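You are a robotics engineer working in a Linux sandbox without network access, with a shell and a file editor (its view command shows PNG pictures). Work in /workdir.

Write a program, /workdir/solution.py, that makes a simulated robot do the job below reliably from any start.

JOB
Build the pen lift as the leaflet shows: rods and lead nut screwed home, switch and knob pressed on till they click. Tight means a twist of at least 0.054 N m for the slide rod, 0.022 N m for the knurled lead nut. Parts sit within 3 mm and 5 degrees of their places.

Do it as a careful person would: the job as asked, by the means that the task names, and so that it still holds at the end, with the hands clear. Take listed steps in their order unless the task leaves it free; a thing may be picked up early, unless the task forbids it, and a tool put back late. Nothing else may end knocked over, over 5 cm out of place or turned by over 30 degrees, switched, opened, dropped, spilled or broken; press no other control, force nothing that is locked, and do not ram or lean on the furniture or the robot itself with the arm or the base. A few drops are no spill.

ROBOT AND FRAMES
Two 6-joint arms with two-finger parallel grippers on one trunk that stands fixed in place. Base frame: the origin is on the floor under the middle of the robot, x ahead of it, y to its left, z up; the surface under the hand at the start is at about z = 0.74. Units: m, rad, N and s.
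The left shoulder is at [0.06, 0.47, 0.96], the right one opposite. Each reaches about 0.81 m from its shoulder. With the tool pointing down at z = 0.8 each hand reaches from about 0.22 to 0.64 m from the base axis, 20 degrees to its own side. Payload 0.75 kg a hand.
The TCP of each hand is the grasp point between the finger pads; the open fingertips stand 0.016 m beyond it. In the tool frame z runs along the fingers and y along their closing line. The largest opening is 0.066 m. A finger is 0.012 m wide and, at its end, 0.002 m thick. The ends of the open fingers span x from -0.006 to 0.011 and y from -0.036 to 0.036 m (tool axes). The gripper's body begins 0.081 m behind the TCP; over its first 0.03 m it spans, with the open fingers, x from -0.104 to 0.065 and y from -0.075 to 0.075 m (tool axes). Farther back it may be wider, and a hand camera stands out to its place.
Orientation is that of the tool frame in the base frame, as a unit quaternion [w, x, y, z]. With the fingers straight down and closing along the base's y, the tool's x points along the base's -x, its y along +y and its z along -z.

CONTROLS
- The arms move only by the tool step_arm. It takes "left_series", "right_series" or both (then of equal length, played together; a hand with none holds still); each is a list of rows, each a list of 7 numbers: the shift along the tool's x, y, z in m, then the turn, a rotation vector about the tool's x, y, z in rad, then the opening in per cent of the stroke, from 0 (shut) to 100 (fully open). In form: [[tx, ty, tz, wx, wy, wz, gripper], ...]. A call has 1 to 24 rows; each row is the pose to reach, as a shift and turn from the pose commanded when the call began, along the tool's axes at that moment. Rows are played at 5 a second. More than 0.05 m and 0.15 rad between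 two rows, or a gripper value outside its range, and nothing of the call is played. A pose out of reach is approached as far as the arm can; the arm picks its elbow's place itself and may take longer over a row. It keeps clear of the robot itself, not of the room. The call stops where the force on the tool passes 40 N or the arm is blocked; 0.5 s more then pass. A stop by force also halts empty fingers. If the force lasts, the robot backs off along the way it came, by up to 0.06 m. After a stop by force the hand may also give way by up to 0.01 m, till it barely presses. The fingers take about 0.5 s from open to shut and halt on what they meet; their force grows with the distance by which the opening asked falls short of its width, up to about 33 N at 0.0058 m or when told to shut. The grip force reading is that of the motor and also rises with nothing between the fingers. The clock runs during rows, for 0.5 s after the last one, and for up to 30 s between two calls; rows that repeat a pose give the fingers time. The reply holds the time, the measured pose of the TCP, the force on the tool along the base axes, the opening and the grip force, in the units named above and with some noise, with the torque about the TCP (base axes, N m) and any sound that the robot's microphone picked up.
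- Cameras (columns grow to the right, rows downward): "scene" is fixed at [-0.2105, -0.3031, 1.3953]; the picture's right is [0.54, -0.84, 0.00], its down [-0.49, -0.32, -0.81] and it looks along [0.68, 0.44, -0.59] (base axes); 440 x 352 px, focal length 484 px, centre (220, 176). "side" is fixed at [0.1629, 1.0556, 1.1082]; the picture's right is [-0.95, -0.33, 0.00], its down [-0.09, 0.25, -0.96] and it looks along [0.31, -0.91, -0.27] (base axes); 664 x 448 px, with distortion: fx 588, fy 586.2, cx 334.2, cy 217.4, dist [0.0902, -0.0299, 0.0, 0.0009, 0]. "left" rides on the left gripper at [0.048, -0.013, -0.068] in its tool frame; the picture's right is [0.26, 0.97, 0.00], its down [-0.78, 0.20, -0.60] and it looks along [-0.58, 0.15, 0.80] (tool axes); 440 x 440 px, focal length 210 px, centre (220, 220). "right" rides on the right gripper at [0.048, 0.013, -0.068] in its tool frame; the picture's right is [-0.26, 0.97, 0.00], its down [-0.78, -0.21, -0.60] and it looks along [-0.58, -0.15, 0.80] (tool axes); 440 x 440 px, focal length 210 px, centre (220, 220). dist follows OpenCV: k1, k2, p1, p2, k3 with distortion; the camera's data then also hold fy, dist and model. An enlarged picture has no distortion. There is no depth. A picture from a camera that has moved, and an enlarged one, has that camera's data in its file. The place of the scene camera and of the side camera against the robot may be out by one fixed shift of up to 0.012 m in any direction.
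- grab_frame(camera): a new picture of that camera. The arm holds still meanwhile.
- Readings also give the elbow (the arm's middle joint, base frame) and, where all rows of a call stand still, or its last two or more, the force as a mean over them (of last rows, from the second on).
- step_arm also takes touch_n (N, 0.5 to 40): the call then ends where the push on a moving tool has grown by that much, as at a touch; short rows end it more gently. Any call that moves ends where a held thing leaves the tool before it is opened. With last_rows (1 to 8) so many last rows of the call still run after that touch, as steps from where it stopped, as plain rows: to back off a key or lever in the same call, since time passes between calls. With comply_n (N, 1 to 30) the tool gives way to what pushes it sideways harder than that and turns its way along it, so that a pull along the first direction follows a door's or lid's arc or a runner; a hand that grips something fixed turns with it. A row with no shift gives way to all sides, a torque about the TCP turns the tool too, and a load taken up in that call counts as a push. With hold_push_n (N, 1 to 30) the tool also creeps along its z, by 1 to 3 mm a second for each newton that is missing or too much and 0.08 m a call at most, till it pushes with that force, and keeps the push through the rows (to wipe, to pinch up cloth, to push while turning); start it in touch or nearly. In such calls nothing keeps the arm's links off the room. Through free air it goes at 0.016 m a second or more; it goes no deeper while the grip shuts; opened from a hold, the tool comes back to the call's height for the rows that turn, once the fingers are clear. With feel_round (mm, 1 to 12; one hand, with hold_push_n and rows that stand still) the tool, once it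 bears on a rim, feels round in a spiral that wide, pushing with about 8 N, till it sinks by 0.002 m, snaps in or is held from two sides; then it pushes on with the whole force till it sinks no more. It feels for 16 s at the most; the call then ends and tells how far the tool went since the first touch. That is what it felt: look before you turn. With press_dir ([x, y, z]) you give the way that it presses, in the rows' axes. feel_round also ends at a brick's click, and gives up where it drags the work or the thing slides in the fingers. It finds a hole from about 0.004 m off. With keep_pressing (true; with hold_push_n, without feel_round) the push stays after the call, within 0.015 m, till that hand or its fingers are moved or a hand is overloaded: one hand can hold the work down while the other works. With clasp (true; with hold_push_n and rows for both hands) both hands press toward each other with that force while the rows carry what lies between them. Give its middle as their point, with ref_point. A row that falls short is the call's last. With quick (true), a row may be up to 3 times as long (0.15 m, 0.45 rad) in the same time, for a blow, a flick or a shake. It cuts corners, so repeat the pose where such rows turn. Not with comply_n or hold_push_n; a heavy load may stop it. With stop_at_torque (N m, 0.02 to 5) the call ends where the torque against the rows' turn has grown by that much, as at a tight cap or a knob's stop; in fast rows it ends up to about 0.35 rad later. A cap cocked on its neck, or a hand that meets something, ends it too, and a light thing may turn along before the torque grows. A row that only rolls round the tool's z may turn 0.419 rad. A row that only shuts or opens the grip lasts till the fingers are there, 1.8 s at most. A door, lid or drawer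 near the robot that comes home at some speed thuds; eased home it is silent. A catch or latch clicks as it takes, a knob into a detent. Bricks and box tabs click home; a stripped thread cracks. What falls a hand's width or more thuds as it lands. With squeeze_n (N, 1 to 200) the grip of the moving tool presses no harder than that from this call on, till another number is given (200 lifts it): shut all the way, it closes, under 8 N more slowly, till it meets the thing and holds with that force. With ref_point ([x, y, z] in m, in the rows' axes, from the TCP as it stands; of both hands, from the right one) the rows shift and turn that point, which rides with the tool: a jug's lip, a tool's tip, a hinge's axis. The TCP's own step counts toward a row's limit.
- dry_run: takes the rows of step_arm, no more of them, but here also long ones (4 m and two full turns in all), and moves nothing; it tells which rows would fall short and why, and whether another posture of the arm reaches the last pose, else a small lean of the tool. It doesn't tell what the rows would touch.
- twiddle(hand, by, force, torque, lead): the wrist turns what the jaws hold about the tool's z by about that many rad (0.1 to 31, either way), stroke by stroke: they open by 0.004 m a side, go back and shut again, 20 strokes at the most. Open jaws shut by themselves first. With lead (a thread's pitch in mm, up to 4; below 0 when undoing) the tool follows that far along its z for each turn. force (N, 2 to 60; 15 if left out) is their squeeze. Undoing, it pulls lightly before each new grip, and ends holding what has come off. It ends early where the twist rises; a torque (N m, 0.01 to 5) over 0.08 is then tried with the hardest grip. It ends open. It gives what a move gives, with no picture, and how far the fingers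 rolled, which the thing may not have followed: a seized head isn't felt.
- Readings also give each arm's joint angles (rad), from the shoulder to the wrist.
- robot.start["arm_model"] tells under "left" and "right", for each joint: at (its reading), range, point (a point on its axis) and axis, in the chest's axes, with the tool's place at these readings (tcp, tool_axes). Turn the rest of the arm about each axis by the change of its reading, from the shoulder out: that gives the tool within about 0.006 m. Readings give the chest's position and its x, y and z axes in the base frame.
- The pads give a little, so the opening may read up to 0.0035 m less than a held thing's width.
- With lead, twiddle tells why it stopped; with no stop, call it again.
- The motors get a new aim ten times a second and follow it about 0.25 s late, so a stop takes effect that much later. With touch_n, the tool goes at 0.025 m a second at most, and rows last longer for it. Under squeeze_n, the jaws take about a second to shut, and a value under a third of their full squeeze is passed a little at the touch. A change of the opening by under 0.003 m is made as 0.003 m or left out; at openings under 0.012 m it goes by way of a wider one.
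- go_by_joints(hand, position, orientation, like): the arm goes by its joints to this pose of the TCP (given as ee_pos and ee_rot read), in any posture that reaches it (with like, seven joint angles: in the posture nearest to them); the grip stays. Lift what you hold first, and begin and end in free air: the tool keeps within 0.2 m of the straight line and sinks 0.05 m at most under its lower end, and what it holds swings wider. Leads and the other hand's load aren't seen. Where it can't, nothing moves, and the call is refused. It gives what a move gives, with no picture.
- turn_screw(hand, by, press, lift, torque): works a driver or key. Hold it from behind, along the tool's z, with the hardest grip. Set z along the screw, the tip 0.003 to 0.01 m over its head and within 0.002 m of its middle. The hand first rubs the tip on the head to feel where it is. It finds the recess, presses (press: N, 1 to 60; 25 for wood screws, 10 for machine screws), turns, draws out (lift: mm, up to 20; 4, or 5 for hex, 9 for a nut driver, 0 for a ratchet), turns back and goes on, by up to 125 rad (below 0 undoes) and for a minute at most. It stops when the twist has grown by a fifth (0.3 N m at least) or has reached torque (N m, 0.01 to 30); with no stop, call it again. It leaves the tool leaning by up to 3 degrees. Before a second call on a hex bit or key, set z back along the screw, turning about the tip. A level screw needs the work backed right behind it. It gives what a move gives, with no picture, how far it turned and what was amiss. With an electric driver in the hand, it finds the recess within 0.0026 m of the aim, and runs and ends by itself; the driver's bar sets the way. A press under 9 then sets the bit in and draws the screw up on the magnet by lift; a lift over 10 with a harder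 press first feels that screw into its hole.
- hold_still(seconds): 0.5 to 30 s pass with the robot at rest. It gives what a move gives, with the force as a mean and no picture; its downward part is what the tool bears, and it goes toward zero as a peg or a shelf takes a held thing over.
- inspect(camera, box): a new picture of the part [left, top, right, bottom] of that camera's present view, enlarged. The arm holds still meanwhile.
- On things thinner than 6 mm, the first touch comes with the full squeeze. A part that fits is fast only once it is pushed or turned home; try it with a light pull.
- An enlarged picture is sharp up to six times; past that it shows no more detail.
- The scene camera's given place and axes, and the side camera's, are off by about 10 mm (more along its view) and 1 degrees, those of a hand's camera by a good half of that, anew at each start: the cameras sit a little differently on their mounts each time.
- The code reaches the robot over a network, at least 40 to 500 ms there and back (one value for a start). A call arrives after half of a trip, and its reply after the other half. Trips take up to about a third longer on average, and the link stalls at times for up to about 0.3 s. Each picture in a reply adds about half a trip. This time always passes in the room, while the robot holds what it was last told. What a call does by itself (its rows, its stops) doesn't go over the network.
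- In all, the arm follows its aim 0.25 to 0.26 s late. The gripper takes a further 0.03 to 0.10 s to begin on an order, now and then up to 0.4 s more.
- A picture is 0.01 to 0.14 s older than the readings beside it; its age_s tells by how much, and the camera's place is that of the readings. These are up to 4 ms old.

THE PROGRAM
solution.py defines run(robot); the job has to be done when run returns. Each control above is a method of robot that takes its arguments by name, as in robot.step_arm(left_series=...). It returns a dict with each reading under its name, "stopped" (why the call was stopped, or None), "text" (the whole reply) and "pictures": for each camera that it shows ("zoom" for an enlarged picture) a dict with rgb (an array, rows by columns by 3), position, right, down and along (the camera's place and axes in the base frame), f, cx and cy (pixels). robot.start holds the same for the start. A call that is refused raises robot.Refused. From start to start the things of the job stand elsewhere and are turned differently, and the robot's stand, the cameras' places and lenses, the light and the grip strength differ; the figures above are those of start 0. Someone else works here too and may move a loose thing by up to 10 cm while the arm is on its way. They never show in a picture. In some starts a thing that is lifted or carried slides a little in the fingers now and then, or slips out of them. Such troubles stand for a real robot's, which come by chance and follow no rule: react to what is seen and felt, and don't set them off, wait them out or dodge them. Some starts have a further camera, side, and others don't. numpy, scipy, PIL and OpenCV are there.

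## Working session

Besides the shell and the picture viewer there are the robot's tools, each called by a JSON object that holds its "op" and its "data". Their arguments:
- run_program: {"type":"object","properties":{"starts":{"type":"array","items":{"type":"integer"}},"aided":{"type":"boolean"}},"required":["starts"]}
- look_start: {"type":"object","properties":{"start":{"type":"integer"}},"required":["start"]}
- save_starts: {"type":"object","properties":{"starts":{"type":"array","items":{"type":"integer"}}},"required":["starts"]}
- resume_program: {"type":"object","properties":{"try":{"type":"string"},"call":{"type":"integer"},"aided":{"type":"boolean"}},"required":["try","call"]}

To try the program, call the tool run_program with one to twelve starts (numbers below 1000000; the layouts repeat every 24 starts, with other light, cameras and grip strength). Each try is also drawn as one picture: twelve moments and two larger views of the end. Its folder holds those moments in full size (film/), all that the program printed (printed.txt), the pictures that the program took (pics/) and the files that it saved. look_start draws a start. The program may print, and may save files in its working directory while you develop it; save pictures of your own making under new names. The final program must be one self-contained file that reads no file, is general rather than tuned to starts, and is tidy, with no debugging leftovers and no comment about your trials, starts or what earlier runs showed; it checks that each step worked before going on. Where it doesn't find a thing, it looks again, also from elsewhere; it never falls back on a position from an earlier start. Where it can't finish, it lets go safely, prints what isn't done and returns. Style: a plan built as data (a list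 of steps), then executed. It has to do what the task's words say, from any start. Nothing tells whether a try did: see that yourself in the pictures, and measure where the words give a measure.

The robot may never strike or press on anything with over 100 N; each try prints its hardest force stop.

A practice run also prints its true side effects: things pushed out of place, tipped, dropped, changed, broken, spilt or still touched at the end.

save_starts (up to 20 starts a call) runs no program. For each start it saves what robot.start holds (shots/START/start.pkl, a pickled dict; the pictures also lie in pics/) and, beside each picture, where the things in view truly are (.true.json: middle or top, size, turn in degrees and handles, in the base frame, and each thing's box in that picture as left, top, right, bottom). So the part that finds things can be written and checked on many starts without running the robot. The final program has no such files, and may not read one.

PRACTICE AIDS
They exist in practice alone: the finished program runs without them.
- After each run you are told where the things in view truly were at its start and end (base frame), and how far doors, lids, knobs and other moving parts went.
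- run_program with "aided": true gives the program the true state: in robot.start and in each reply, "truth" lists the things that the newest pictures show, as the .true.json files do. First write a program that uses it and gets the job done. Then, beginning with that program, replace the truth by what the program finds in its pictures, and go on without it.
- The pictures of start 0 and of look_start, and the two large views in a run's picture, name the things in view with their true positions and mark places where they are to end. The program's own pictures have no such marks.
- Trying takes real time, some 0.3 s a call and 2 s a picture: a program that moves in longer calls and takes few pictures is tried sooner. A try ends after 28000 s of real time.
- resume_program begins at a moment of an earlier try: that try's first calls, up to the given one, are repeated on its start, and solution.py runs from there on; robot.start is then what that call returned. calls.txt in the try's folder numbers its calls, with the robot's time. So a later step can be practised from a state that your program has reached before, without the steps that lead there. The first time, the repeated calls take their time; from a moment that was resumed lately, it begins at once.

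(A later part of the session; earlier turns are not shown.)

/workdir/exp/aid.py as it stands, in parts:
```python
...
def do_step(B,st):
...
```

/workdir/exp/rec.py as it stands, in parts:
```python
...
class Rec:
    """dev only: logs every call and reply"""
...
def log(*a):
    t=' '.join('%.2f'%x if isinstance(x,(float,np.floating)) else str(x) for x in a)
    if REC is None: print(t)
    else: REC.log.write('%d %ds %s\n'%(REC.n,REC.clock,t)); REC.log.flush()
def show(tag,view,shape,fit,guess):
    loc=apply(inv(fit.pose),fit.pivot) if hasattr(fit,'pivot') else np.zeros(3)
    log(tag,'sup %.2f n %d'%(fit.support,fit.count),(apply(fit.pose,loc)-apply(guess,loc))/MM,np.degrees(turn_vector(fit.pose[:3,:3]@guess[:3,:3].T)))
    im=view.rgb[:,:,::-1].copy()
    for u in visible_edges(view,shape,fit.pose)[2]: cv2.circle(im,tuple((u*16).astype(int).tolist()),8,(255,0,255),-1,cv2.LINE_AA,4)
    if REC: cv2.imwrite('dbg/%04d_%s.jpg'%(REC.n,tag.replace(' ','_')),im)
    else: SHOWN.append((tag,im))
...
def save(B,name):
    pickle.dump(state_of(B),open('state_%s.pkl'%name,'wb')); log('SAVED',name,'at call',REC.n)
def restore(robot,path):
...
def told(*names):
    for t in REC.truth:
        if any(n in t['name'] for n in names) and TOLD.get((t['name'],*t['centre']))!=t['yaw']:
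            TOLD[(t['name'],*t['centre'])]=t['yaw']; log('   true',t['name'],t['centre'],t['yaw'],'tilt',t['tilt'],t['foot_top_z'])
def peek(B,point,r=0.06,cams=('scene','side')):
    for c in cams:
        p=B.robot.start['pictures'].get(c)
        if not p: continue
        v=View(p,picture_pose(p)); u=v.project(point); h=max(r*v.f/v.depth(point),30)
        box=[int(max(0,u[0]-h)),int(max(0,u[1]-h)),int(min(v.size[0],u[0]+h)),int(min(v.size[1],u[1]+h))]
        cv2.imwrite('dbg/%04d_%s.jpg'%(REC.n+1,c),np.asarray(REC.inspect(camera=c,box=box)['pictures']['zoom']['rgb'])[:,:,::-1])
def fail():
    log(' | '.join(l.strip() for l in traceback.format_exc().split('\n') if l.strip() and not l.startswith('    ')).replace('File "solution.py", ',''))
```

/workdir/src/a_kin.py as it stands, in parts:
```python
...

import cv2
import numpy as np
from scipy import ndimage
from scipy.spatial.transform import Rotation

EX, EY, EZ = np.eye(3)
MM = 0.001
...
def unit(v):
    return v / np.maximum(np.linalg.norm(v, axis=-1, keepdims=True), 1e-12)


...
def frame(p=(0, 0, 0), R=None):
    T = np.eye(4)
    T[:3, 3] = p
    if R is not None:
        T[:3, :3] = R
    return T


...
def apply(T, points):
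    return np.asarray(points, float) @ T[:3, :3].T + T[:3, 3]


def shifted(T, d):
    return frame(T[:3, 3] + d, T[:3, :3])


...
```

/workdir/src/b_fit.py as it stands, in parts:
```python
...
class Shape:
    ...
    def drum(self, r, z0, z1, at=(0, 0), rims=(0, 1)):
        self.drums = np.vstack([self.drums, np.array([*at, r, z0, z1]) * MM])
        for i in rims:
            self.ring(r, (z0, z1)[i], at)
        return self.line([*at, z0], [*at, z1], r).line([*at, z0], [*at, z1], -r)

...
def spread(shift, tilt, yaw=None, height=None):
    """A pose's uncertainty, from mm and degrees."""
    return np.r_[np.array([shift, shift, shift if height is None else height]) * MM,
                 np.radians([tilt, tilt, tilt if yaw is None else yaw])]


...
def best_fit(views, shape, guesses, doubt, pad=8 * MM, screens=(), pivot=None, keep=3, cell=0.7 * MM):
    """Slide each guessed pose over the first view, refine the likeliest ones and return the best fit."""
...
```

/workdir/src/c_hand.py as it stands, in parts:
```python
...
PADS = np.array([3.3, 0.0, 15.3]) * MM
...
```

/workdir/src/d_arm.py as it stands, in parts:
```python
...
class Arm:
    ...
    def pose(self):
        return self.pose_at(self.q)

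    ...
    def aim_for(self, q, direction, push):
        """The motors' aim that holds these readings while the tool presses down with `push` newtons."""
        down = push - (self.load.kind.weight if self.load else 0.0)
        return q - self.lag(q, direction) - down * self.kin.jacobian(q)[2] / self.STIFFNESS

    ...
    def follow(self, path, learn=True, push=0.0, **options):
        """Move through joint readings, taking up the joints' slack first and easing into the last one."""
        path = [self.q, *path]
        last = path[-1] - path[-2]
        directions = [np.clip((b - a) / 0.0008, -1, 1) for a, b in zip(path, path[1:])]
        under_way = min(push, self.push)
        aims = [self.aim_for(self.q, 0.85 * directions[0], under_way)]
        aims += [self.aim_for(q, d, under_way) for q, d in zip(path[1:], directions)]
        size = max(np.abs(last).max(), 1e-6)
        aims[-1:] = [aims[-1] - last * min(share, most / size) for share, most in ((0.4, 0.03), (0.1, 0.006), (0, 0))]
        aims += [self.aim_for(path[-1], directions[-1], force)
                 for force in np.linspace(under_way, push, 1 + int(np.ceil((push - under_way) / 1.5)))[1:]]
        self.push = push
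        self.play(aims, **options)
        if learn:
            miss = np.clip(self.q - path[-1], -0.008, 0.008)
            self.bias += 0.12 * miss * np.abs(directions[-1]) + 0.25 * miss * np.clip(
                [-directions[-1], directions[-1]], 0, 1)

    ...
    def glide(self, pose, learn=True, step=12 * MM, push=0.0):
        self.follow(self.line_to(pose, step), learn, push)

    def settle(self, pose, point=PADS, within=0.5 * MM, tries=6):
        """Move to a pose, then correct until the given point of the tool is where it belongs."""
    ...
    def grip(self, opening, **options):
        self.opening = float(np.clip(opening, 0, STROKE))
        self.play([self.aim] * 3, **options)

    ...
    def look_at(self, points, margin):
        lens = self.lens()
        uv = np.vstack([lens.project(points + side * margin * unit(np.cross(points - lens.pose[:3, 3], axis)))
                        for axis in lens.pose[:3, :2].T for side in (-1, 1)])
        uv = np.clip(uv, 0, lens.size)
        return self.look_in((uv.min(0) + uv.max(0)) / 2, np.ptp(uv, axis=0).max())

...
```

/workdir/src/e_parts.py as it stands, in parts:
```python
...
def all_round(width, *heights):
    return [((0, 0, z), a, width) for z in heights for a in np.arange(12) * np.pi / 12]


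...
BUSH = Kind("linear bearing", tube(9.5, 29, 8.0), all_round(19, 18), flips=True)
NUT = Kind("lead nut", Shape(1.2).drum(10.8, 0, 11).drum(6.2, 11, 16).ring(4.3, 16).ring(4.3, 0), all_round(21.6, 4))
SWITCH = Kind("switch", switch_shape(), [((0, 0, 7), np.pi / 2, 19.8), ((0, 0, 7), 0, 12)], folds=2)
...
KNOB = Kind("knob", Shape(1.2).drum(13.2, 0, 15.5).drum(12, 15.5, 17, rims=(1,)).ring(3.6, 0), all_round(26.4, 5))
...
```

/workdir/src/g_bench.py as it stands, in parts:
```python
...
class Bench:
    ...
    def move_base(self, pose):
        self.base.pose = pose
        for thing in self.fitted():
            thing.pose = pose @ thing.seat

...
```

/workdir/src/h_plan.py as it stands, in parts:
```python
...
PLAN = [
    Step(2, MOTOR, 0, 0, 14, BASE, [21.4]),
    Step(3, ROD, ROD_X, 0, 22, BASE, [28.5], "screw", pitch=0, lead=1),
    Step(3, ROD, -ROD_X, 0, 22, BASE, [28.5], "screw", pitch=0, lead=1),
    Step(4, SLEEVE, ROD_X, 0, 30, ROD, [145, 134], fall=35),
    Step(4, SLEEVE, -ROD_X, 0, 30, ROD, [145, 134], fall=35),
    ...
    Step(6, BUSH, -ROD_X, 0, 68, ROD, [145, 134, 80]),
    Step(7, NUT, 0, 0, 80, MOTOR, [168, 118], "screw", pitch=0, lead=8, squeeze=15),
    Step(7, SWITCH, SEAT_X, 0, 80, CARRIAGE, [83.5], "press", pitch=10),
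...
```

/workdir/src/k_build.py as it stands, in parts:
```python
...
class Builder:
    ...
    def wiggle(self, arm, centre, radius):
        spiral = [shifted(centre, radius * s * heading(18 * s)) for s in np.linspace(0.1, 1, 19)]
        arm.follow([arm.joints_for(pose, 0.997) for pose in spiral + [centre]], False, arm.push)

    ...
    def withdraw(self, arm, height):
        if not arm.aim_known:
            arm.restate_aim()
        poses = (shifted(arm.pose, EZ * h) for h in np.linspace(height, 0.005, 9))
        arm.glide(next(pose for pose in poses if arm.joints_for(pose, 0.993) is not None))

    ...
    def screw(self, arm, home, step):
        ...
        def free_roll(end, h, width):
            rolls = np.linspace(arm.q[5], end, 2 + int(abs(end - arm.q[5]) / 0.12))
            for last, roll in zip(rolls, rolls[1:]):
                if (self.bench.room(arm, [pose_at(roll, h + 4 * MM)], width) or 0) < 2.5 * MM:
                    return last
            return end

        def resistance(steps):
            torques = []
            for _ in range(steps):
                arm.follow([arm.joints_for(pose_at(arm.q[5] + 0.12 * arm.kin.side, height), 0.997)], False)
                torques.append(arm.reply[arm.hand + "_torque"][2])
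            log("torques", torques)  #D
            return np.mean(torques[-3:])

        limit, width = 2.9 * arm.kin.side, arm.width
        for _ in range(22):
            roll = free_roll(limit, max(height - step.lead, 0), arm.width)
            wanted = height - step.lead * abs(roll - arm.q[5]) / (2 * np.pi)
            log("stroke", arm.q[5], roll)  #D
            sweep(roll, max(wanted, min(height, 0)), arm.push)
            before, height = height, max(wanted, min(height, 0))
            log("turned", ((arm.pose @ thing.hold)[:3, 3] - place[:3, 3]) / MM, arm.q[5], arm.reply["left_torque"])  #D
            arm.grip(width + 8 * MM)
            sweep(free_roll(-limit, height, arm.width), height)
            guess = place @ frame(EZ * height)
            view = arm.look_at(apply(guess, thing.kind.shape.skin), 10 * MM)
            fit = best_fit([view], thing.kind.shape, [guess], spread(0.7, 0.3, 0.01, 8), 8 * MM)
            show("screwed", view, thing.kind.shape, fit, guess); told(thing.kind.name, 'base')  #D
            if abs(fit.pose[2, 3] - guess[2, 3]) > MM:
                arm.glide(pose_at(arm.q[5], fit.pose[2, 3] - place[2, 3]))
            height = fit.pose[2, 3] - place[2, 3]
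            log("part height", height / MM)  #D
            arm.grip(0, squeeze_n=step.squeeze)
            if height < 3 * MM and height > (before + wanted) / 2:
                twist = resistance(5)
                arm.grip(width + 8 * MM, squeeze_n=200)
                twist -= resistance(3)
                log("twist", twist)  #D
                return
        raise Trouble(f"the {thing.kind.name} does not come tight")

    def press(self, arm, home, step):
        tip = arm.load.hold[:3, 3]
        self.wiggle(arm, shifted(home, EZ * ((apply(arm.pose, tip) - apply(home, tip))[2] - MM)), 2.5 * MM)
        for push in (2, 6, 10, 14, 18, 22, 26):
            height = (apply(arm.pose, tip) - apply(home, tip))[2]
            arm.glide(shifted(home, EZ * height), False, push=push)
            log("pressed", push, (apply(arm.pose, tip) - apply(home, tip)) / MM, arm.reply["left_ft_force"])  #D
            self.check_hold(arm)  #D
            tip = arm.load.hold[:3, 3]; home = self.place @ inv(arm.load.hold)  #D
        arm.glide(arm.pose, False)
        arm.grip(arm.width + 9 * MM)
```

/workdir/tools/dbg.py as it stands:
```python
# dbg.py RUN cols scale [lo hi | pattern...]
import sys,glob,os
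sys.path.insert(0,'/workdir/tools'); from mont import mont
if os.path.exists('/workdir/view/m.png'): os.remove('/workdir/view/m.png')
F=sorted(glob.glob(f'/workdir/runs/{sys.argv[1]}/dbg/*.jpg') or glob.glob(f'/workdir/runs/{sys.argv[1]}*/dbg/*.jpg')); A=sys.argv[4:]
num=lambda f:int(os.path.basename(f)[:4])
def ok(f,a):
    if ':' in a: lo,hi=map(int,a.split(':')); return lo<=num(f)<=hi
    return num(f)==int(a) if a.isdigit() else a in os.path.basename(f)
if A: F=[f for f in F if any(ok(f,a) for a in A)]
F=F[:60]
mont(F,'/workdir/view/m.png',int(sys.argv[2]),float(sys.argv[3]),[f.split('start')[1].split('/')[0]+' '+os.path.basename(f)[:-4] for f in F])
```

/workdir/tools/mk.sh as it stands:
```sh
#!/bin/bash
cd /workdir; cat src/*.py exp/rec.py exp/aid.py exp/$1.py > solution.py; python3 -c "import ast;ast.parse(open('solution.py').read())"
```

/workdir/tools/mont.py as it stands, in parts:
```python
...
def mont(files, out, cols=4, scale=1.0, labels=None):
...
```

{"op": "resume_program", "data": {"try": "023_start0", "call": 168, "aided": true}}

```text
start 0: the program ran to its end; ended at 899 s after 271 calls; force stops 0; side effects: pl nut is still touched; picture: runs/024_start0/film.png
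truly, at the start (base frame, m): pen lift base middle [0.507, 0.233, 0.755], turned -102.0 degrees; lead screw motor middle [0.67, 0.546, 0.817], turned -27.0 degrees; pen carriage middle [0.373, 0.44, 0.759], turned -90.0 degrees; stop sleeve middle [0.504, 0.496, 0.766], turned -147.0 degrees; linear bearing middle [0.298, -0.144, 0.754], turned -13.0 degrees; rubber bumper middle [0.47, 0.058, 0.754], turned -90.0 degrees; stop sleeve middle [0.443, 0.473, 0.766], turned -90.0 degrees; linear bearing middle [0.409, -0.076, 0.763], turned 63.0 degrees; rubber bumper middle [0.47, 0.0, 0.754], turned -90.0 degrees; top bridge middle [0.406, 0.055, 0.763], turned -153.0 degrees; red-sealed bearing middle [0.47, -0.056, 0.758], turned -90.0 degrees; plotter pen middle [0.447, 0.386, 0.803], turned -90.0 degrees; copper pen weight middle [0.609, 0.165, 0.747], turned -172.0 degrees; slide rod middle [0.511, 0.453, 0.81], turned -90.0 degrees; slide rod middle [0.511, 0.388, 0.81], turned -90.0 degrees; knurled lead nut middle [0.272, -0.073, 0.748], turned 53.0 degrees
truly, at the end (base frame, m): pen lift base middle [0.506, 0.233, 0.755], turned -101.0 degrees; lead screw motor middle [0.515, 0.231, 0.831], turned -101.0 degrees; pen carriage middle [0.496, 0.235, 0.814], turned -101.0 degrees; stop sleeve middle [0.506, 0.181, 0.787], turned -11.0 degrees; linear bearing middle [0.526, 0.282, 0.823], turned 55.0 degrees; rubber bumper middle [0.47, 0.058, 0.754], turned -90.0 degrees; stop sleeve middle [0.526, 0.282, 0.787], turned 81.0 degrees; linear bearing middle [0.506, 0.18, 0.823], turned 102.0 degrees; rubber bumper middle [0.47, 0.0, 0.754], turned -90.0 degrees; top bridge middle [0.406, 0.055, 0.763], turned -153.0 degrees; red-sealed bearing middle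 [0.47, -0.056, 0.758], turned -90.0 degrees; plotter pen middle [0.447, 0.386, 0.803], turned -90.0 degrees; copper pen weight middle [0.609, 0.165, 0.747], turned -172.0 degrees; slide rod middle [0.506, 0.18, 0.824], turned -101.0 degrees; slide rod middle [0.526, 0.282, 0.824], turned -124.0 degrees; knurled lead nut middle [0.515, 0.231, 0.829], turned -154.0 degrees
```

```bash
cd /workdir; cat runs/024*/log.txt | grep -v 'true slide' | cut -c1-250
```

```text
0 0s == grasp stop sleeve left cost 0.73 lean 20.00 cpu 1.97
2 378s hover stop sleeve sup 0.01 n 129 [-1.2 -0.4  0. ] [ 0. -0.  0.]
3 378s refound 1
3 378s == grasp stop sleeve left cost 0.76 lean 20.00 cpu 1.82
6 392s hover stop sleeve sup 0.70 n 131 [0.7 2.5 0.4] [-0.   0.1  0. ]
10 399s gripped [-0.1  0.6  0.1] 16.70 32.90
12 402s held stop sleeve sup 0.60 n 105 [ 0.3 -0.  -0.9] [-0.4 -2.1  0. ]
15 411s base sup 0.70 n 267 [-0.8  0.9 -0.1] [0.  0.  0.3]
16 411s guide slide rod sup 0.56 n 73 [1.5 0.1 0. ] [-0. -0.  0.]
17 411s held stop sleeve sup 0.56 n 105 [ 0.  -0.   0.2] [ 0.1  0.1 -0. ]
18 414s over entry 115.00 [-0.5  0.  -0.3]
19 417s entered [-2.3  0.7 -6.5]
20 419s entered [-1.1 -0.3 -3.3]
21 424s down [-1.1 -0.8  7.8] 7.00
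24 428s placed stop sleeve sup 0.61 n 117 [ 0.5 -0.3  1.1] [-0.1 -0.1  0. ]
25 428s    true pen lift base [0.507, 0.233, 0.755] -101.00 tilt 0 [0.74, 0.77]
25 428s    true stop sleeve [0.506, 0.18, 0.787] -12.00 tilt 0 [0.77, 0.804]
25 428s    true stop sleeve [0.443, 0.473, 0.766] -90.00 tilt 0 [0.749, 0.783]
25 428s SAVED 4 at call 25
25 428s == grasp stop sleeve left cost 0.37 lean 10.00 cpu 0.96
28 438s hover stop sleeve sup 0.58 n 129 [ 1.3  2.8 -0.1] [0.4 0.3 0. ]
34 449s gripped [0.7 0.6 0.4] 16.50 33.00
36 452s held stop sleeve sup 0.63 n 98 [ 1.  -0.  -1.5] [-0.5 -1.1  0. ]
39 462s base sup 0.79 n 288 [-0.3 -0.3 -0.2] [-0.   0.   0.2]
40 462s guide slide rod sup 0.61 n 73 [1.1 0.1 0. ] [ 0.  0. -0.]
41 462s held stop sleeve sup 0.63 n 99 [-0.  -0.   0.3] [ 0.1  0.2 -0. ]
45 470s over entry 115.00 [-0.1  0.6  0. ]
46 473s entered [-2.   0.6 -3.1]
47 474s over entry 104.00 [ 0.6 -0.4 -0.3]
48 477s entered [-0.1 -0.2 -4.1]
49 482s down [-0.3 -0.6 14.2] 14.00
52 486s placed stop sleeve sup 0.76 n 119 [0.3 0.2 1.4] [-0.3  0.   0. ]
53 486s    true stop sleeve [0.526, 0.282, 0.787] 81.00 tilt 0 [0.77, 0.804]
53 486s SAVED 5 at call 53
53 486s == grasp carriage left cost 0.42 lean 10.00 cpu 0.22
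55 491s hover carriage sup 0.84 n 232 [0.8 2.1 0.7] [-0.  -0.4 -0.1]
58 497s gripped [ 0.3  0.3 -0.3] 28.90 32.70
60 500s held carriage sup 0.81 n 212 [-0.8 -0.   0.3] [ 0.5  0.  -0.5]
62 505s base sup 0.79 n 120 [ 0.2  0.3 -0.1] [-0.  -0.   0.1]
63 505s guide motor sup 0.79 n 40 [ 0.2 -0.5  0. ] [ 0.  0. -0.]
64 505s held carriage sup 0.83 n 212 [ 0.  -0.1  0. ] [ 0.5  0.  -0. ]
69 516s over entry 104.00 [-0.3 -0.5  0.5]
70 519s entered [-0.6  0.6 -2.9]
71 520s over entry 81.00 [ 0.2 -0.2  0.9]
72 523s entered [-0.9  1.2 -5. ]
73 525s over entry 70.00 [-0.4 -0.1  1.6]
74 527s entered [-0.4  0.1 -3.7]
75 528s over entry 54.00 [-0.4 -0.1 -1. ]
76 531s entered [-0.2 -0.1 -2.5]
77 534s down [-0.4 -0.3  7.5] 6.67
80 538s placed carriage sup 0.85 n 216 [0.1 0.3 1.2] [-0.2  0.2  0.1]
81 538s    true pen carriage [0.496, 0.235, 0.814] -101.00 tilt 0 [0.804, 0.824]
81 538s SAVED 6 at call 81
81 538s == grasp linear bearing left cost 1.04 lean 20.00 cpu 0.32
83 545s hover linear bearing sup 0.47 n 138 [1.8 1.  0.4] [0.2 0.2 0. ]
88 554s gripped [ 0.  -0.6  0.7] 17.80 33.10
90 557s held linear bearing sup 0.53 n 111 [-0.6  0.2 -1.7] [ 0.4  0.8 -0. ]
92 561s base sup 0.66 n 60 [-0.   0.   0.2] [0. 0. 0.]
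93 561s guide slide rod sup 0.54 n 73 [ 1.7 -0.3  0. ] [ 0. -0. -0.]
94 561s held linear bearing sup 0.55 n 111 [ 0.1  0.  -0.1] [ 0.1 -0.1 -0. ]
95 565s over entry 77.00 [0.2 0.1 0.2]
96 567s entered [-1.5  0.5 -4.1]
97 569s over entry 66.00 [-0.3  0.2 -0.4]
98 572s entered [-0.2 -0.2 -2.8]
99 574s over entry 12.00 [-0.2  1.3 -2.7]
100 577s entered [-0.  -0.7 -0.1]
101 582s wiggled [-0.4 -0.4 -2.7]
102 582s held linear bearing sup 0.36 n 109 [-0.9  0.1  0.8] [-0.6 -2.5  0.1]
103 584s down [-0.1 -0.8  0.4] 0.00
106 588s placed linear bearing sup 0.71 n 95 [ 0.8 -0.   0.7] [-0.1  0.3 -0. ]
107 588s    true pen lift base [0.506, 0.233, 0.755] -101.00 tilt 0 [0.74, 0.77]
107 588s    true linear bearing [0.298, -0.144, 0.754] -13.00 tilt 0 [0.74, 0.769]
107 588s    true linear bearing [0.506, 0.18, 0.822] 102.00 tilt 0 [0.808, 0.837]
107 588s    true red-sealed bearing [0.47, -0.056, 0.758] -90.00 tilt 0 [0.754, 0.762]
107 588s SAVED 7 at call 107
107 588s == grasp linear bearing left cost 1.07 lean 30.00 cpu 0.11
109 594s hover linear bearing sup 0.52 n 163 [1.  1.6 2.4] [ 0.1  0.2 -0. ]
113 602s gripped [-0.1 -0.5  1. ] 17.80 33.00
115 605s held linear bearing sup 0.61 n 121 [-2.   0.2  0.1] [-0.1 -0.1  0.1]
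118 612s base sup 0.00 n 0 [0. 0. 0.] [0. 0. 0.]
119 612s guide slide rod sup 0.59 n 73 [ 1.8 -0.2  0. ] [-0.  0. -0.]
120 612s held linear bearing sup 0.70 n 120 [-0.1  0.   0.1] [ 0.2  0.5 -0. ]
121 616s over entry 77.00 [-0.3  0.3 -0.9]
122 618s entered [-1.3  0.1 -5.3]
123 621s entered [-0.6 -0.5 -2.9]
124 623s over entry 12.00 [-0.1  0.5 -1.5]
125 625s entered [ 0.2 -0.6 -1.2]
126 631s wiggled [-0.5 -0.4 -3.5]
127 631s held linear bearing sup 0.38 n 121 [-1.8  0.1  1.7] [ 0.7 -6.1 -0.1]
128 633s down [-0.1 -0.7  0.4] 0.00
131 637s placed linear bearing sup 0.62 n 95 [ 0.7 -0.4  0.7] [-0.1  0.2  0. ]
132 637s    true linear bearing [0.526, 0.282, 0.822] 55.00 tilt 0 [0.808, 0.837]
132 637s    true linear bearing [0.506, 0.181, 0.822] 102.00 tilt 0 [0.808, 0.837]
132 637s SAVED 8 at call 132
132 637s == grasp lead nut left cost 0.45 lean 0.00 cpu 0.13
135 648s hover lead nut sup 0.46 n 179 [0.4 3.  2.8] [-0.2 -0.7 -0. ]
139 655s gripped [-0.   0.5  0.1] 20.30 33.10
141 658s held lead nut sup 0.46 n 142 [ 0.8 -0.1 -1.2] [0.1 0.4 0. ]
144 668s base sup 0.93 n 118 [ 0.1 -0.  -0.1] [ 0.   0.  -0.1]
145 668s guide motor sup 0.71 n 40 [0.7 0.  0. ] [-0.  0.  0.]
146 668s held lead nut sup 0.51 n 140 [ 0.3 -0.2 -0.5] [ 0.7  0.4 -0. ]
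147 672s over entry 88.00 [0.1 0.7 0.1]
148 674s entered [-0.9  0.2 -2.7]
149 677s over entry 38.00 [-1.   1.  -2.8]
150 680s entered [-1.3 -0.4 -2.6]
150 680s stroke 0.29 -2.90
151 683s turned [-0.5 -0.4 30.1] -2.91 [-0.13, -0.35, 0.06]
154 689s screwed sup 0.52 n 179 [ -0.2  -0.3 -21.7] [ 0.  -0.1 -0. ]
154 689s    true knurled lead nut [0.516, 0.231, 0.835] 75.00 tilt 0 [0.827, 0.843]
155 692s part height 9.56
156 694s stroke 2.86 -2.90
157 699s turned [ 0.9 -0.7  8.5] -2.92 [0.11, 0.26, 0.06]
160 702s screwed sup 0.59 n 177 [0.2 0.2 6. ] [ 0.   0.4 -0. ]
160 702s    true knurled lead nut [0.516, 0.231, 0.834] 108.00 tilt 0 [0.826, 0.842]
161 705s part height 8.19
162 706s stroke -2.49 -2.90
163 708s turned [ 1.5 -1.4 11.6] -2.92 [-0.15, -0.13, 0.05]
166 715s screwed sup 0.44 n 178 [ 0.3 -0.2  0.2] [-0.   0.3 -0. ]
166 715s    true knurled lead nut [0.516, 0.231, 0.834] 83.00 tilt 0 [0.826, 0.842]
166 715s part height 7.89
167 717s stroke 2.88 -2.90
168 722s turned [ 0.2 -0.6  6.8] -2.92 [-0.09, -0.33, 0.05]
171 726s screwed sup 0.51 n 171 [-0.   0.3  6.5] [ 0.2  0.4 -0. ]
171 726s    true knurled lead nut [0.516, 0.231, 0.833] 111.00 tilt 0 [0.825, 0.841]
172 728s part height 7.05
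173 730s stroke -2.50 -2.90
174 732s turned [-0.4 -0.9  8.3] -2.92 [-0.18, -0.3, 0.07]
177 738s screwed sup 0.52 n 173 [ 0.5 -0.5  1. ] [ 0.  -0.1 -0. ]
177 738s    true knurled lead nut [0.517, 0.231, 0.833] 87.00 tilt 0 [0.825, 0.841]
177 738s part height 7.50
178 740s stroke 2.88 -2.90
179 745s turned [ 0.3 -0.5  5.2] -2.92 [-0.19, -0.21, 0.12]
182 749s screwed sup 0.57 n 174 [-0.1  0.6  5.8] [0.2 0.5 0. ]
182 749s    true knurled lead nut [0.516, 0.232, 0.832] 114.00 tilt 0 [0.824, 0.84]
183 751s part height 5.92
184 753s stroke -2.50 -2.90
185 755s turned [-0.4 -0.   5.7] -2.93 [-0.1, -0.37, 0.03]
188 760s screwed sup 0.50 n 178 [-0.9  0.4  0.5] [ 0.2 -0.   0. ]
188 760s    true knurled lead nut [0.516, 0.232, 0.832] 89.00 tilt 0 [0.824, 0.84]
188 760s part height 5.93
189 762s stroke -0.43 -2.90
190 765s turned [ 0.1 -0.4  4.4] -2.93 [0.08, 0.38, 0.04]
193 768s screwed sup 0.52 n 179 [0.4 0.5 3.1] [0.2 0.3 0. ]
193 768s    true knurled lead nut [0.516, 0.232, 0.831] -52.00 tilt 0 [0.823, 0.839]
194 770s part height 5.91
195 772s stroke -2.51 -2.90
196 774s turned [ 0.1 -0.4  7.3] -2.93 [0.19, 0.22, -0.03]
199 779s screwed sup 0.48 n 178 [-0.8  0.5 -0.2] [-0.2  0.3 -0. ]
199 779s    true knurled lead nut [0.516, 0.232, 0.831] -75.00 tilt 0 [0.823, 0.839]
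199 779s part height 5.22
200 781s stroke -0.44 -2.90
201 784s turned [ 0.9 -0.6  4.9] -2.93 [-0.02, -0.04, 0.01]
204 788s screwed sup 0.54 n 174 [0.1 0.6 3. ] [0.3 0.2 0. ]
204 788s    true knurled lead nut [0.516, 0.232, 0.831] 143.00 tilt 0 [0.823, 0.839]
205 790s part height 5.06
206 792s stroke -2.51 -2.90
207 794s turned [-0.3 -0.3  5.2] -2.92 [0.1, 0.07, 0.02]
210 797s screwed sup 0.52 n 179 [0.1 0.5 0.7] [0.3 0.2 0. ]
210 797s    true knurled lead nut [0.516, 0.231, 0.831] 119.00 tilt 0 [0.823, 0.839]
210 797s part height 5.31
211 800s stroke -2.48 -2.90
212 802s turned [ 0.1 -0.4  4.2] -2.92 [0.08, 0.07, -0.01]
215 806s screwed sup 0.49 n 178 [-0.8  0.7  0.3] [-0.3  0.6  0. ]
215 806s    true knurled lead nut [0.516, 0.232, 0.83] 92.00 tilt 0 [0.822, 0.838]
215 806s part height 5.11
216 809s stroke -0.44 -2.90
217 812s turned [ 0.3 -0.5  4.5] -2.93 [-0.15, -0.31, 0.05]
220 815s screwed sup 0.52 n 174 [0.3 0.6 2.7] [0.3 0.3 0. ]
220 815s    true knurled lead nut [0.516, 0.232, 0.83] -49.00 tilt 0 [0.822, 0.838]
221 818s part height 4.64
222 820s stroke -2.52 -2.90
223 821s turned [ 0.4 -1.   7.4] -2.92 [-0.16, -0.15, 0.07]
226 826s screwed sup 0.52 n 178 [-0.5 -0.2 -0.1] [-0.1  0.2 -0. ]
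226 826s    true knurled lead nut [0.516, 0.231, 0.83] -73.00 tilt 0 [0.822, 0.838]
226 826s part height 4.03
227 829s stroke -0.43 -2.90
228 832s turned [ 0.5 -0.9  4.1] -2.93 [0.15, 0.11, -0.05]
231 835s screwed sup 0.57 n 173 [ 0.3 -0.1  3. ] [0.1 0.5 0. ]
231 835s    true knurled lead nut [0.516, 0.231, 0.83] 146.00 tilt 0 [0.822, 0.838]
232 837s part height 3.87
233 839s stroke -2.51 -2.90
234 841s turned [ 0.  -0.6  5.3] -2.92 [-0.18, -0.32, 0.04]
237 844s screwed sup 0.52 n 174 [0.3 0.2 0.9] [ 0.2  0.4 -0. ]
237 844s    true knurled lead nut [0.516, 0.231, 0.829] 123.00 tilt 0 [0.821, 0.837]
237 844s part height 4.25
238 847s stroke -2.47 -2.90
239 849s turned [-0.2  0.1  2.7] -2.93 [0.04, -0.17, 0.03]
242 853s screwed sup 0.47 n 178 [-1.   0.5  0.4] [-0.1  0.3 -0. ]
242 853s    true knurled lead nut [0.516, 0.232, 0.829] 97.00 tilt 0 [0.821, 0.837]
242 853s part height 4.06
243 856s stroke -0.44 -2.90
244 859s turned [ 0.1 -0.2  2.6] -2.93 [-0.25, -0.27, 0.07]
247 862s screwed sup 0.55 n 176 [0.2 0.7 2.6] [ 0.3  0.3 -0. ]
247 862s    true knurled lead nut [0.516, 0.232, 0.829] -46.00 tilt 0 [0.821, 0.837]
248 865s part height 3.51
249 867s stroke -2.51 -2.90
250 868s turned [ 0.7 -1.3  5.6] -2.93 [-0.07, 0.0, 0.03]
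253 872s screwed sup 0.54 n 174 [ 0.6 -0.1  0.5] [ 0.3  0.3 -0. ]
253 872s    true knurled lead nut [0.517, 0.231, 0.829] -70.00 tilt 0 [0.821, 0.837]
253 872s part height 3.53
254 874s stroke -2.47 -2.90
255 876s turned [-0.9 -0.5  1.7] -2.92 [-0.07, -0.27, 0.06]
258 880s screwed sup 0.51 n 174 [ 0.3 -0.2  0.6] [0.1 0.  0. ]
258 880s    true knurled lead nut [0.516, 0.231, 0.829] -95.00 tilt 0 [0.821, 0.837]
258 880s part height 3.61
259 882s stroke -2.48 -2.90
260 884s turned [-0.3 -0.1  2.2] -2.93 [0.14, -0.09, 0.01]
263 887s screwed sup 0.51 n 175 [0.1 0.  0.3] [0.2 0.3 0. ]
263 887s    true knurled lead nut [0.516, 0.231, 0.829] -121.00 tilt 0 [0.821, 0.837]
263 887s part height 3.40
264 890s stroke -2.36 -2.90
265 892s turned [ 0.  -0.   2.6] -2.92 [-0.18, -0.11, 0.05]
268 895s screwed sup 0.54 n 176 [-0.1  0.2  0.5] [0.3 0.2 0. ]
268 895s    true knurled lead nut [0.516, 0.231, 0.829] -154.00 tilt 0 [0.821, 0.837]
268 895s part height 3.25
269 897s Traceback (most recent call last): | line 1649, in run | line 1638, in do_step | line 1409, in insert | line 1525, in screw | <run_path>.Trouble: the lead nut does not come tight
```

```bash
cd /workdir && python3 tools/dbg.py 024 4 0.9 16 60 90 127 141 154 268 270 271; tail -3 runs/024_start0/calls.txt
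```

```text
437 897.9 s step_arm
438 898.2 s inspect
439 898.7 s inspect
```

View /workdir/view/m.png

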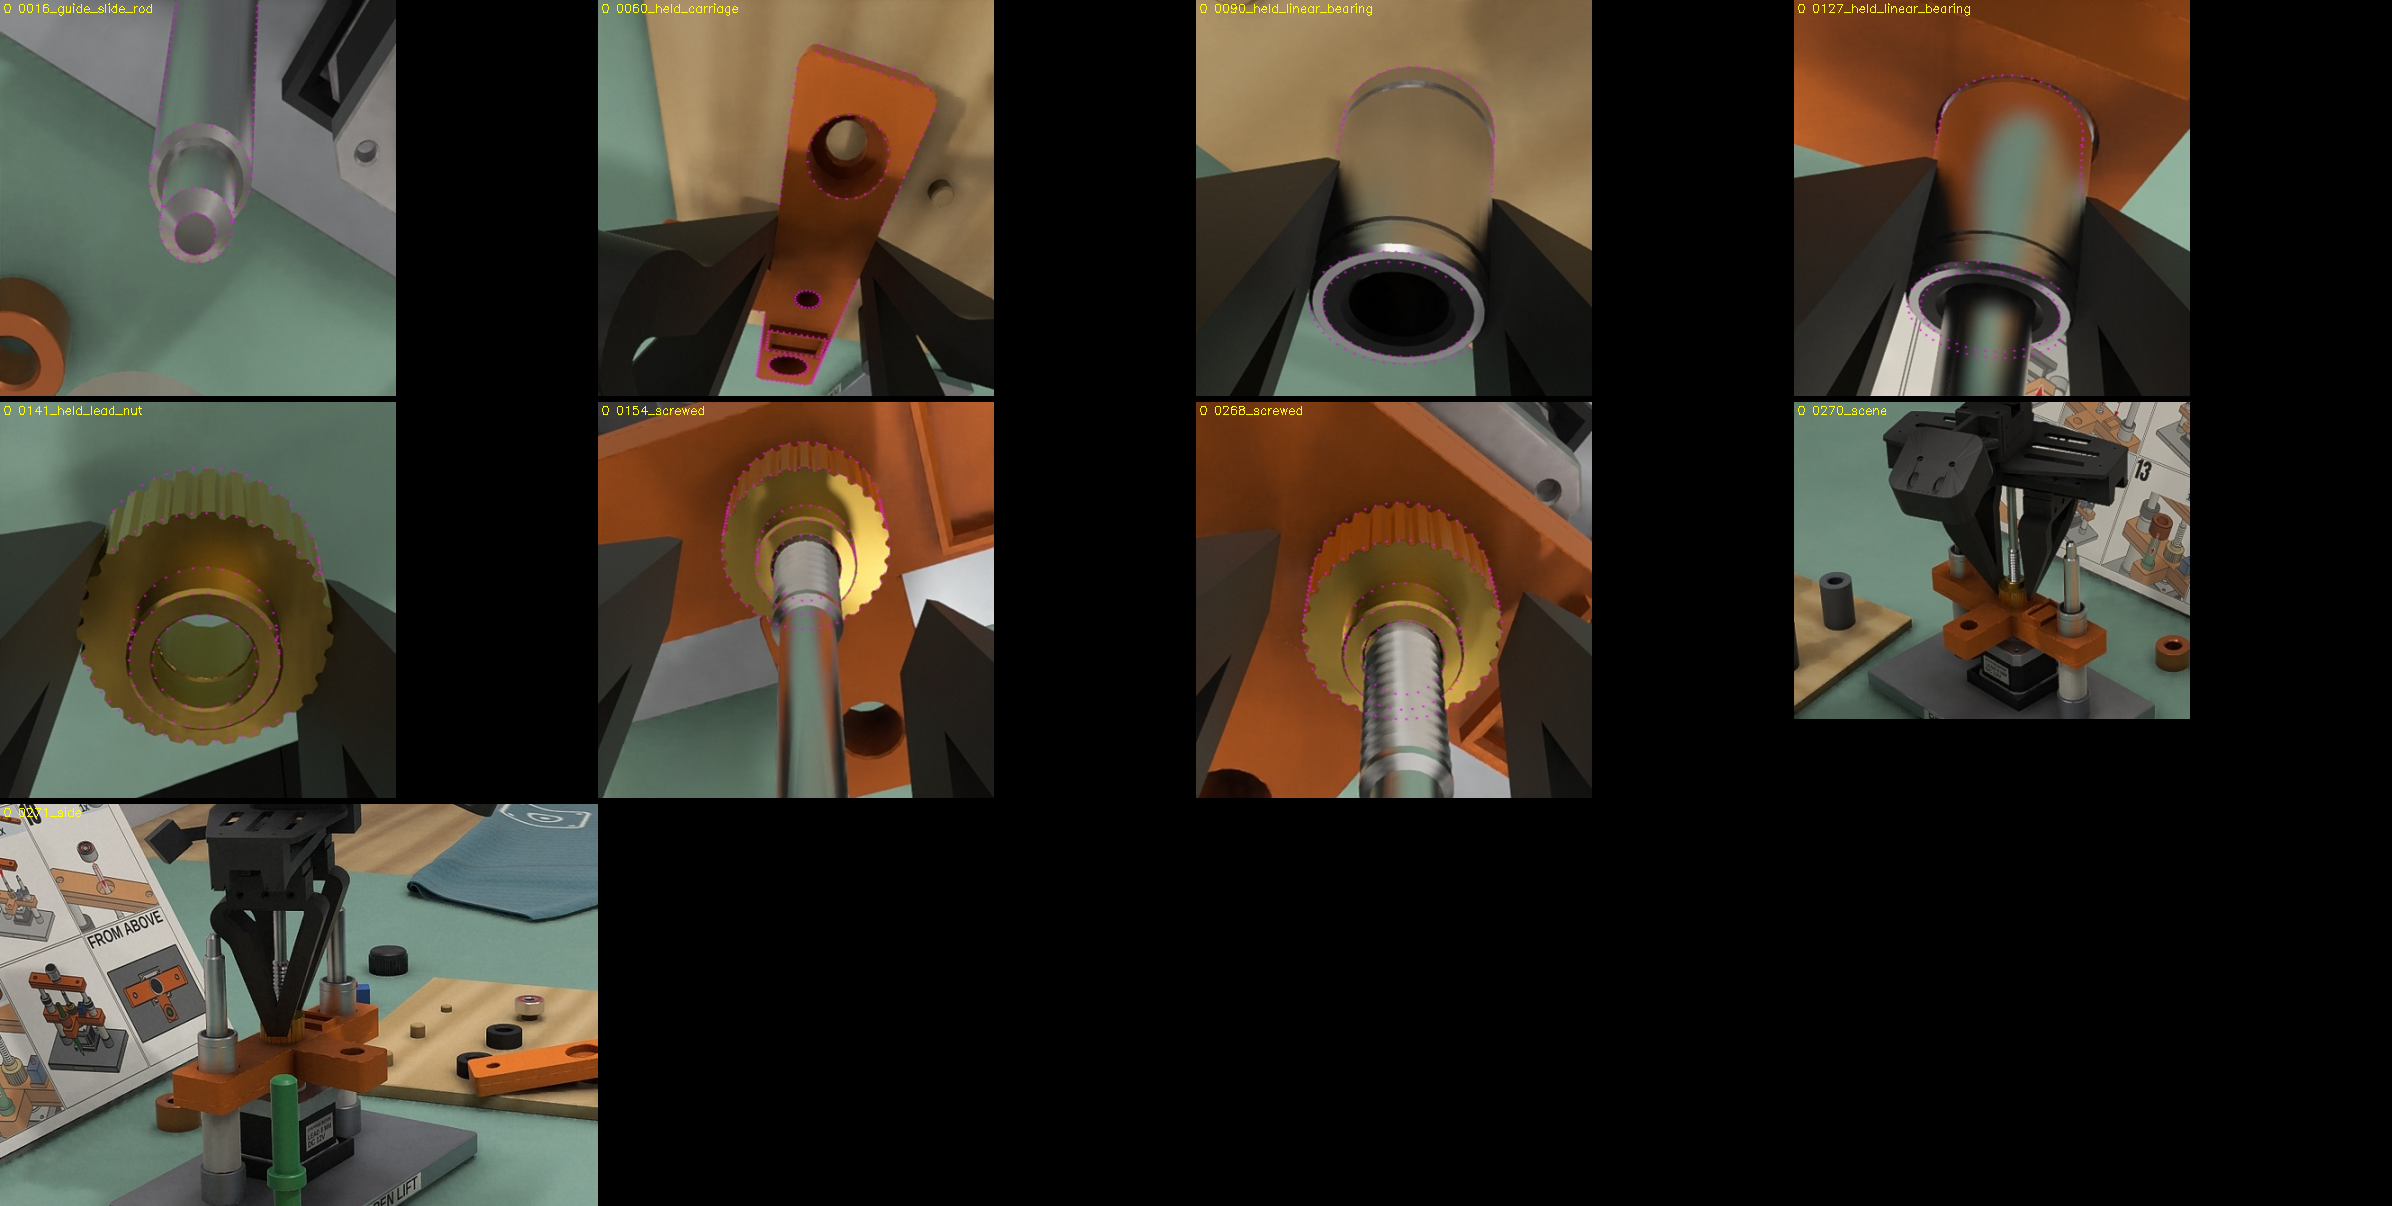

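```bash
cd /workdir && cat tools/mont.py && python3 - <<'E'
p='src/h_plan.py'; s=open(p).read()
s=s.replace('[168, 118], "screw", pitch=0, lead=8','[168, 118, 87.5], "screw", pitch=0, lead=1.25')
open(p,'w').write(s)
p='src/e_parts.py'; s=open(p).read()
s=s.replace("drum(10.8, 0, 11)","drum(10.9, 0, 11)").replace("all_round(21.6, 4)","all_round(21.8, 5)")
open(p,'w').write(s)
p='src/k_build.py'; s=open(p).read()
s=s.replace("or 0) < 2.5 * MM:","or -1) < -1.5 * MM:").replace("arm.grip(width + 8 * MM","arm.grip(width + 7 * MM")
s=s.replace("if height < 3 * MM and height > (before + wanted) / 2:","total += abs(roll - start)\n            if total > 44:").replace('            log("stroke", arm.q[5], roll)  #D\n','            start = arm.q[5]\n            log("stroke", arm.q[5], roll)  #D\n').replace("limit, width = 2.9 * arm.kin.side, arm.width","limit, width, total = 2.9 * arm.kin.side, arm.width, 0")
old=s[s.index("    def press("):]
new='''    def press(self, arm, home, step):
        thing = arm.load
        tip, place = thing.hold[:3, 3], home @ thing.hold

        def see():
            view = arm.look_at(apply(place, thing.kind.shape.skin), 10 * MM)
            fit = best_fit([view], thing.kind.shape, [place], spread(0.5, 1, 1, 8), 8 * MM)
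            show("seen", view, thing.kind.shape, fit, place); peek(self, place[:3, 3], 0.03)

        self.wiggle(arm, shifted(home, EZ * ((apply(arm.pose, tip) - apply(home, tip))[2] - MM)), 2.5 * MM)
        log("wiggled", (apply(arm.pose, tip) - apply(home, tip)) / MM)
        for push in (2, 3, 4):
            height = (apply(arm.pose, tip) - apply(home, tip))[2]
            arm.glide(shifted(home, EZ * (height - MM)), False, push=push)
            log("pressed", push, (apply(arm.pose, tip) - apply(home, tip)) / MM, arm.reply["left_ft_force"])  #D
        height = (apply(arm.pose, tip) - apply(home, tip))[2]
        arm.glide(shifted(home, EZ * height), False)
        arm.grip(arm.width + 9 * MM)
        self.withdraw(arm, 0.02)
        see()
        y = arm.pose[:3, 1] if thing.kind is KNOB else place[:3, 1] * np.sign(place[:3, 1] @ arm.pose[:3, 1] + 1e-9)
        y = unit(y * [1, 1, 0]); R = np.c_[np.cross(y, -EZ), y, -EZ]
        top = frame(place[:3, 3] + EZ * (14.9 if thing.kind is SWITCH else 17) * MM - R @ PADS, R)
        arm.grip(9.5 * MM)
        arm.settle(shifted(top, EZ * (height + 4 * MM)), within=0.8 * MM)
        for push in (3, 6, 9, 12, 15, 18, 21, 24, 27):
            arm.glide(shifted(top, EZ * (height - 0.5 * MM)), False, 2 * MM, push=push)
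            log("top", push, (apply(arm.pose, PADS) - apply(top, PADS)) / MM, arm.reply["left_ft_force"], (arm.q - arm.aim) * 1e3)  #D
            if "click" in arm.reply["text"]:
                break
        arm.glide(shifted(top, EZ * 15 * MM), False, 3 * MM)
        arm.grip(0.04)
        see()
'''
s=s.replace(old,new)
open(p,'w').write(s)
p='src/d_arm.py'; s=open(p).read()
s=s.replace('''        aims = [self.aim_for(self.q, 0.85 * directions[0], under_way)]
''','''        aims = [self.aim_for(self.q, 0, force) for force in np.arange(self.push - 4, under_way, -4)]
        aims += [self.aim_for(self.q, 0.85 * directions[0], under_way)]
''')
open(p,'w').write(s)
p='tools/dbg.py'; s=open(p).read()
s=s.replace("mont(F,","import cv2\ndef sq(f):\n    im=cv2.imread(f); h,w=im.shape[:2]; m=min(h,w); return cv2.resize(im[(h-m)//2:(h+m)//2,(w-m)//2:(w+m)//2],(440,440))\nmont([sq(f) for f in F],")
open(p,'w').write(s)
E
cat > exp/e13.py <<'E'
FROM=("024_start0",8)
def run(robot):
    robot=Rec(robot); B=restore(robot,'/workdir/runs/%s/state_%d.pkl'%FROM)
    for i in range(FROM[1],len(PLAN)):
        try:
            st=PLAN[i]; do_step(B,st); peek(B,apply(B.bench.base.pose,[0,0,.11]),.08,('side',)); told(st.kind.name.split()[-1],'base'); save(B,i+1)
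        except Exception:
            fail(); peek(B,apply(B.bench.base.pose,[0,0,.11]),.08); told(st.kind.name.split()[-1],'base'); save(B,'f%d'%i)
            try:
                for a in B.arms:
                    if a.pose[2,3]<1:
                        a.grip(a.width+10*MM)
                        if a.load: a.load.hold,a.load.seat=None,st.seat; a.load=None; B.bench.move_base(B.bench.base.pose)
                        B.withdraw(a,.06)
            except Exception: fail()
E
tools/mk.sh e13
```

```text
import sys, cv2, numpy as np
def mont(files, out, cols=4, scale=1.0, labels=None):
    ims=[cv2.imread(f) if isinstance(f,str) else f for f in files]
    ims=[cv2.resize(i,None,fx=scale,fy=scale,interpolation=cv2.INTER_AREA if scale<1 else cv2.INTER_CUBIC) for i in ims]
    h=max(i.shape[0] for i in ims); w=max(i.shape[1] for i in ims)
    rows=(len(ims)+cols-1)//cols
    M=np.zeros((rows*h,cols*w,3),np.uint8)
    for k,i in enumerate(ims):
        r,c=divmod(k,cols); M[r*h:r*h+i.shape[0],c*w:c*w+i.shape[1]]=i
        l=labels[k] if labels else (files[k][-28:] if isinstance(files[k],str) else str(k))
        cv2.putText(M,l,(c*w+3,r*h+12),0,0.4,(0,255,255),1)
    cv2.imwrite(out,M)
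if __name__=='__main__':
    mont(sys.argv[4:],sys.argv[1],int(sys.argv[2]),float(sys.argv[3]))
```

{"op": "resume_program", "data": {"try": "024_start0", "call": 300, "aided": true}}

```text
start 0: the program ran to its end; ended at 1352 s after 349 calls; force stops 1, the hardest at 40 N; side effects: none; picture: runs/025_start0/film.png
truly, at the start (base frame, m): pen lift base middle [0.507, 0.233, 0.755], turned -102.0 degrees; lead screw motor middle [0.67, 0.546, 0.817], turned -27.0 degrees; pen carriage middle [0.373, 0.44, 0.759], turned -90.0 degrees; stop sleeve middle [0.504, 0.496, 0.766], turned -147.0 degrees; linear bearing middle [0.298, -0.144, 0.754], turned -13.0 degrees; rubber bumper middle [0.47, 0.058, 0.754], turned -90.0 degrees; stop sleeve middle [0.443, 0.473, 0.766], turned -90.0 degrees; linear bearing middle [0.409, -0.076, 0.763], turned 63.0 degrees; rubber bumper middle [0.47, 0.0, 0.754], turned -90.0 degrees; top bridge middle [0.406, 0.055, 0.763], turned -153.0 degrees; red-sealed bearing middle [0.47, -0.056, 0.758], turned -90.0 degrees; plotter pen middle [0.447, 0.386, 0.803], turned -90.0 degrees; copper pen weight middle [0.609, 0.165, 0.747], turned -172.0 degrees; slide rod middle [0.511, 0.453, 0.81], turned -90.0 degrees; slide rod middle [0.511, 0.388, 0.81], turned -90.0 degrees; knurled lead nut middle [0.272, -0.073, 0.748], turned 53.0 degrees
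truly, at the end (base frame, m): pen lift base middle [0.506, 0.233, 0.755], turned -101.0 degrees; lead screw motor middle [0.516, 0.231, 0.831], turned -102.0 degrees; pen carriage middle [0.496, 0.235, 0.814], turned -101.0 degrees; stop sleeve middle [0.506, 0.18, 0.787], turned -10.0 degrees; linear bearing middle [0.526, 0.282, 0.822], turned 55.0 degrees; rubber bumper middle [0.506, 0.18, 0.842], turned -33.0 degrees; stop sleeve middle [0.526, 0.283, 0.787], turned 81.0 degrees; linear bearing middle [0.506, 0.18, 0.822], turned 102.0 degrees; rubber bumper middle [0.527, 0.282, 0.842], turned -58.0 degrees; top bridge middle [0.516, 0.231, 0.881], turned -101.0 degrees; red-sealed bearing middle [0.516, 0.231, 0.886], turned 80.0 degrees; plotter pen middle [0.474, 0.24, 0.812], turned 125.0 degrees; copper pen weight middle [0.609, 0.165, 0.747], turned -172.0 degrees; slide rod middle [0.506, 0.18, 0.824], turned -101.0 degrees; slide rod middle [0.526, 0.282, 0.824], turned -124.0 degrees; knurled lead nut middle [0.516, 0.231, 0.828], turned -102.0 degrees
```

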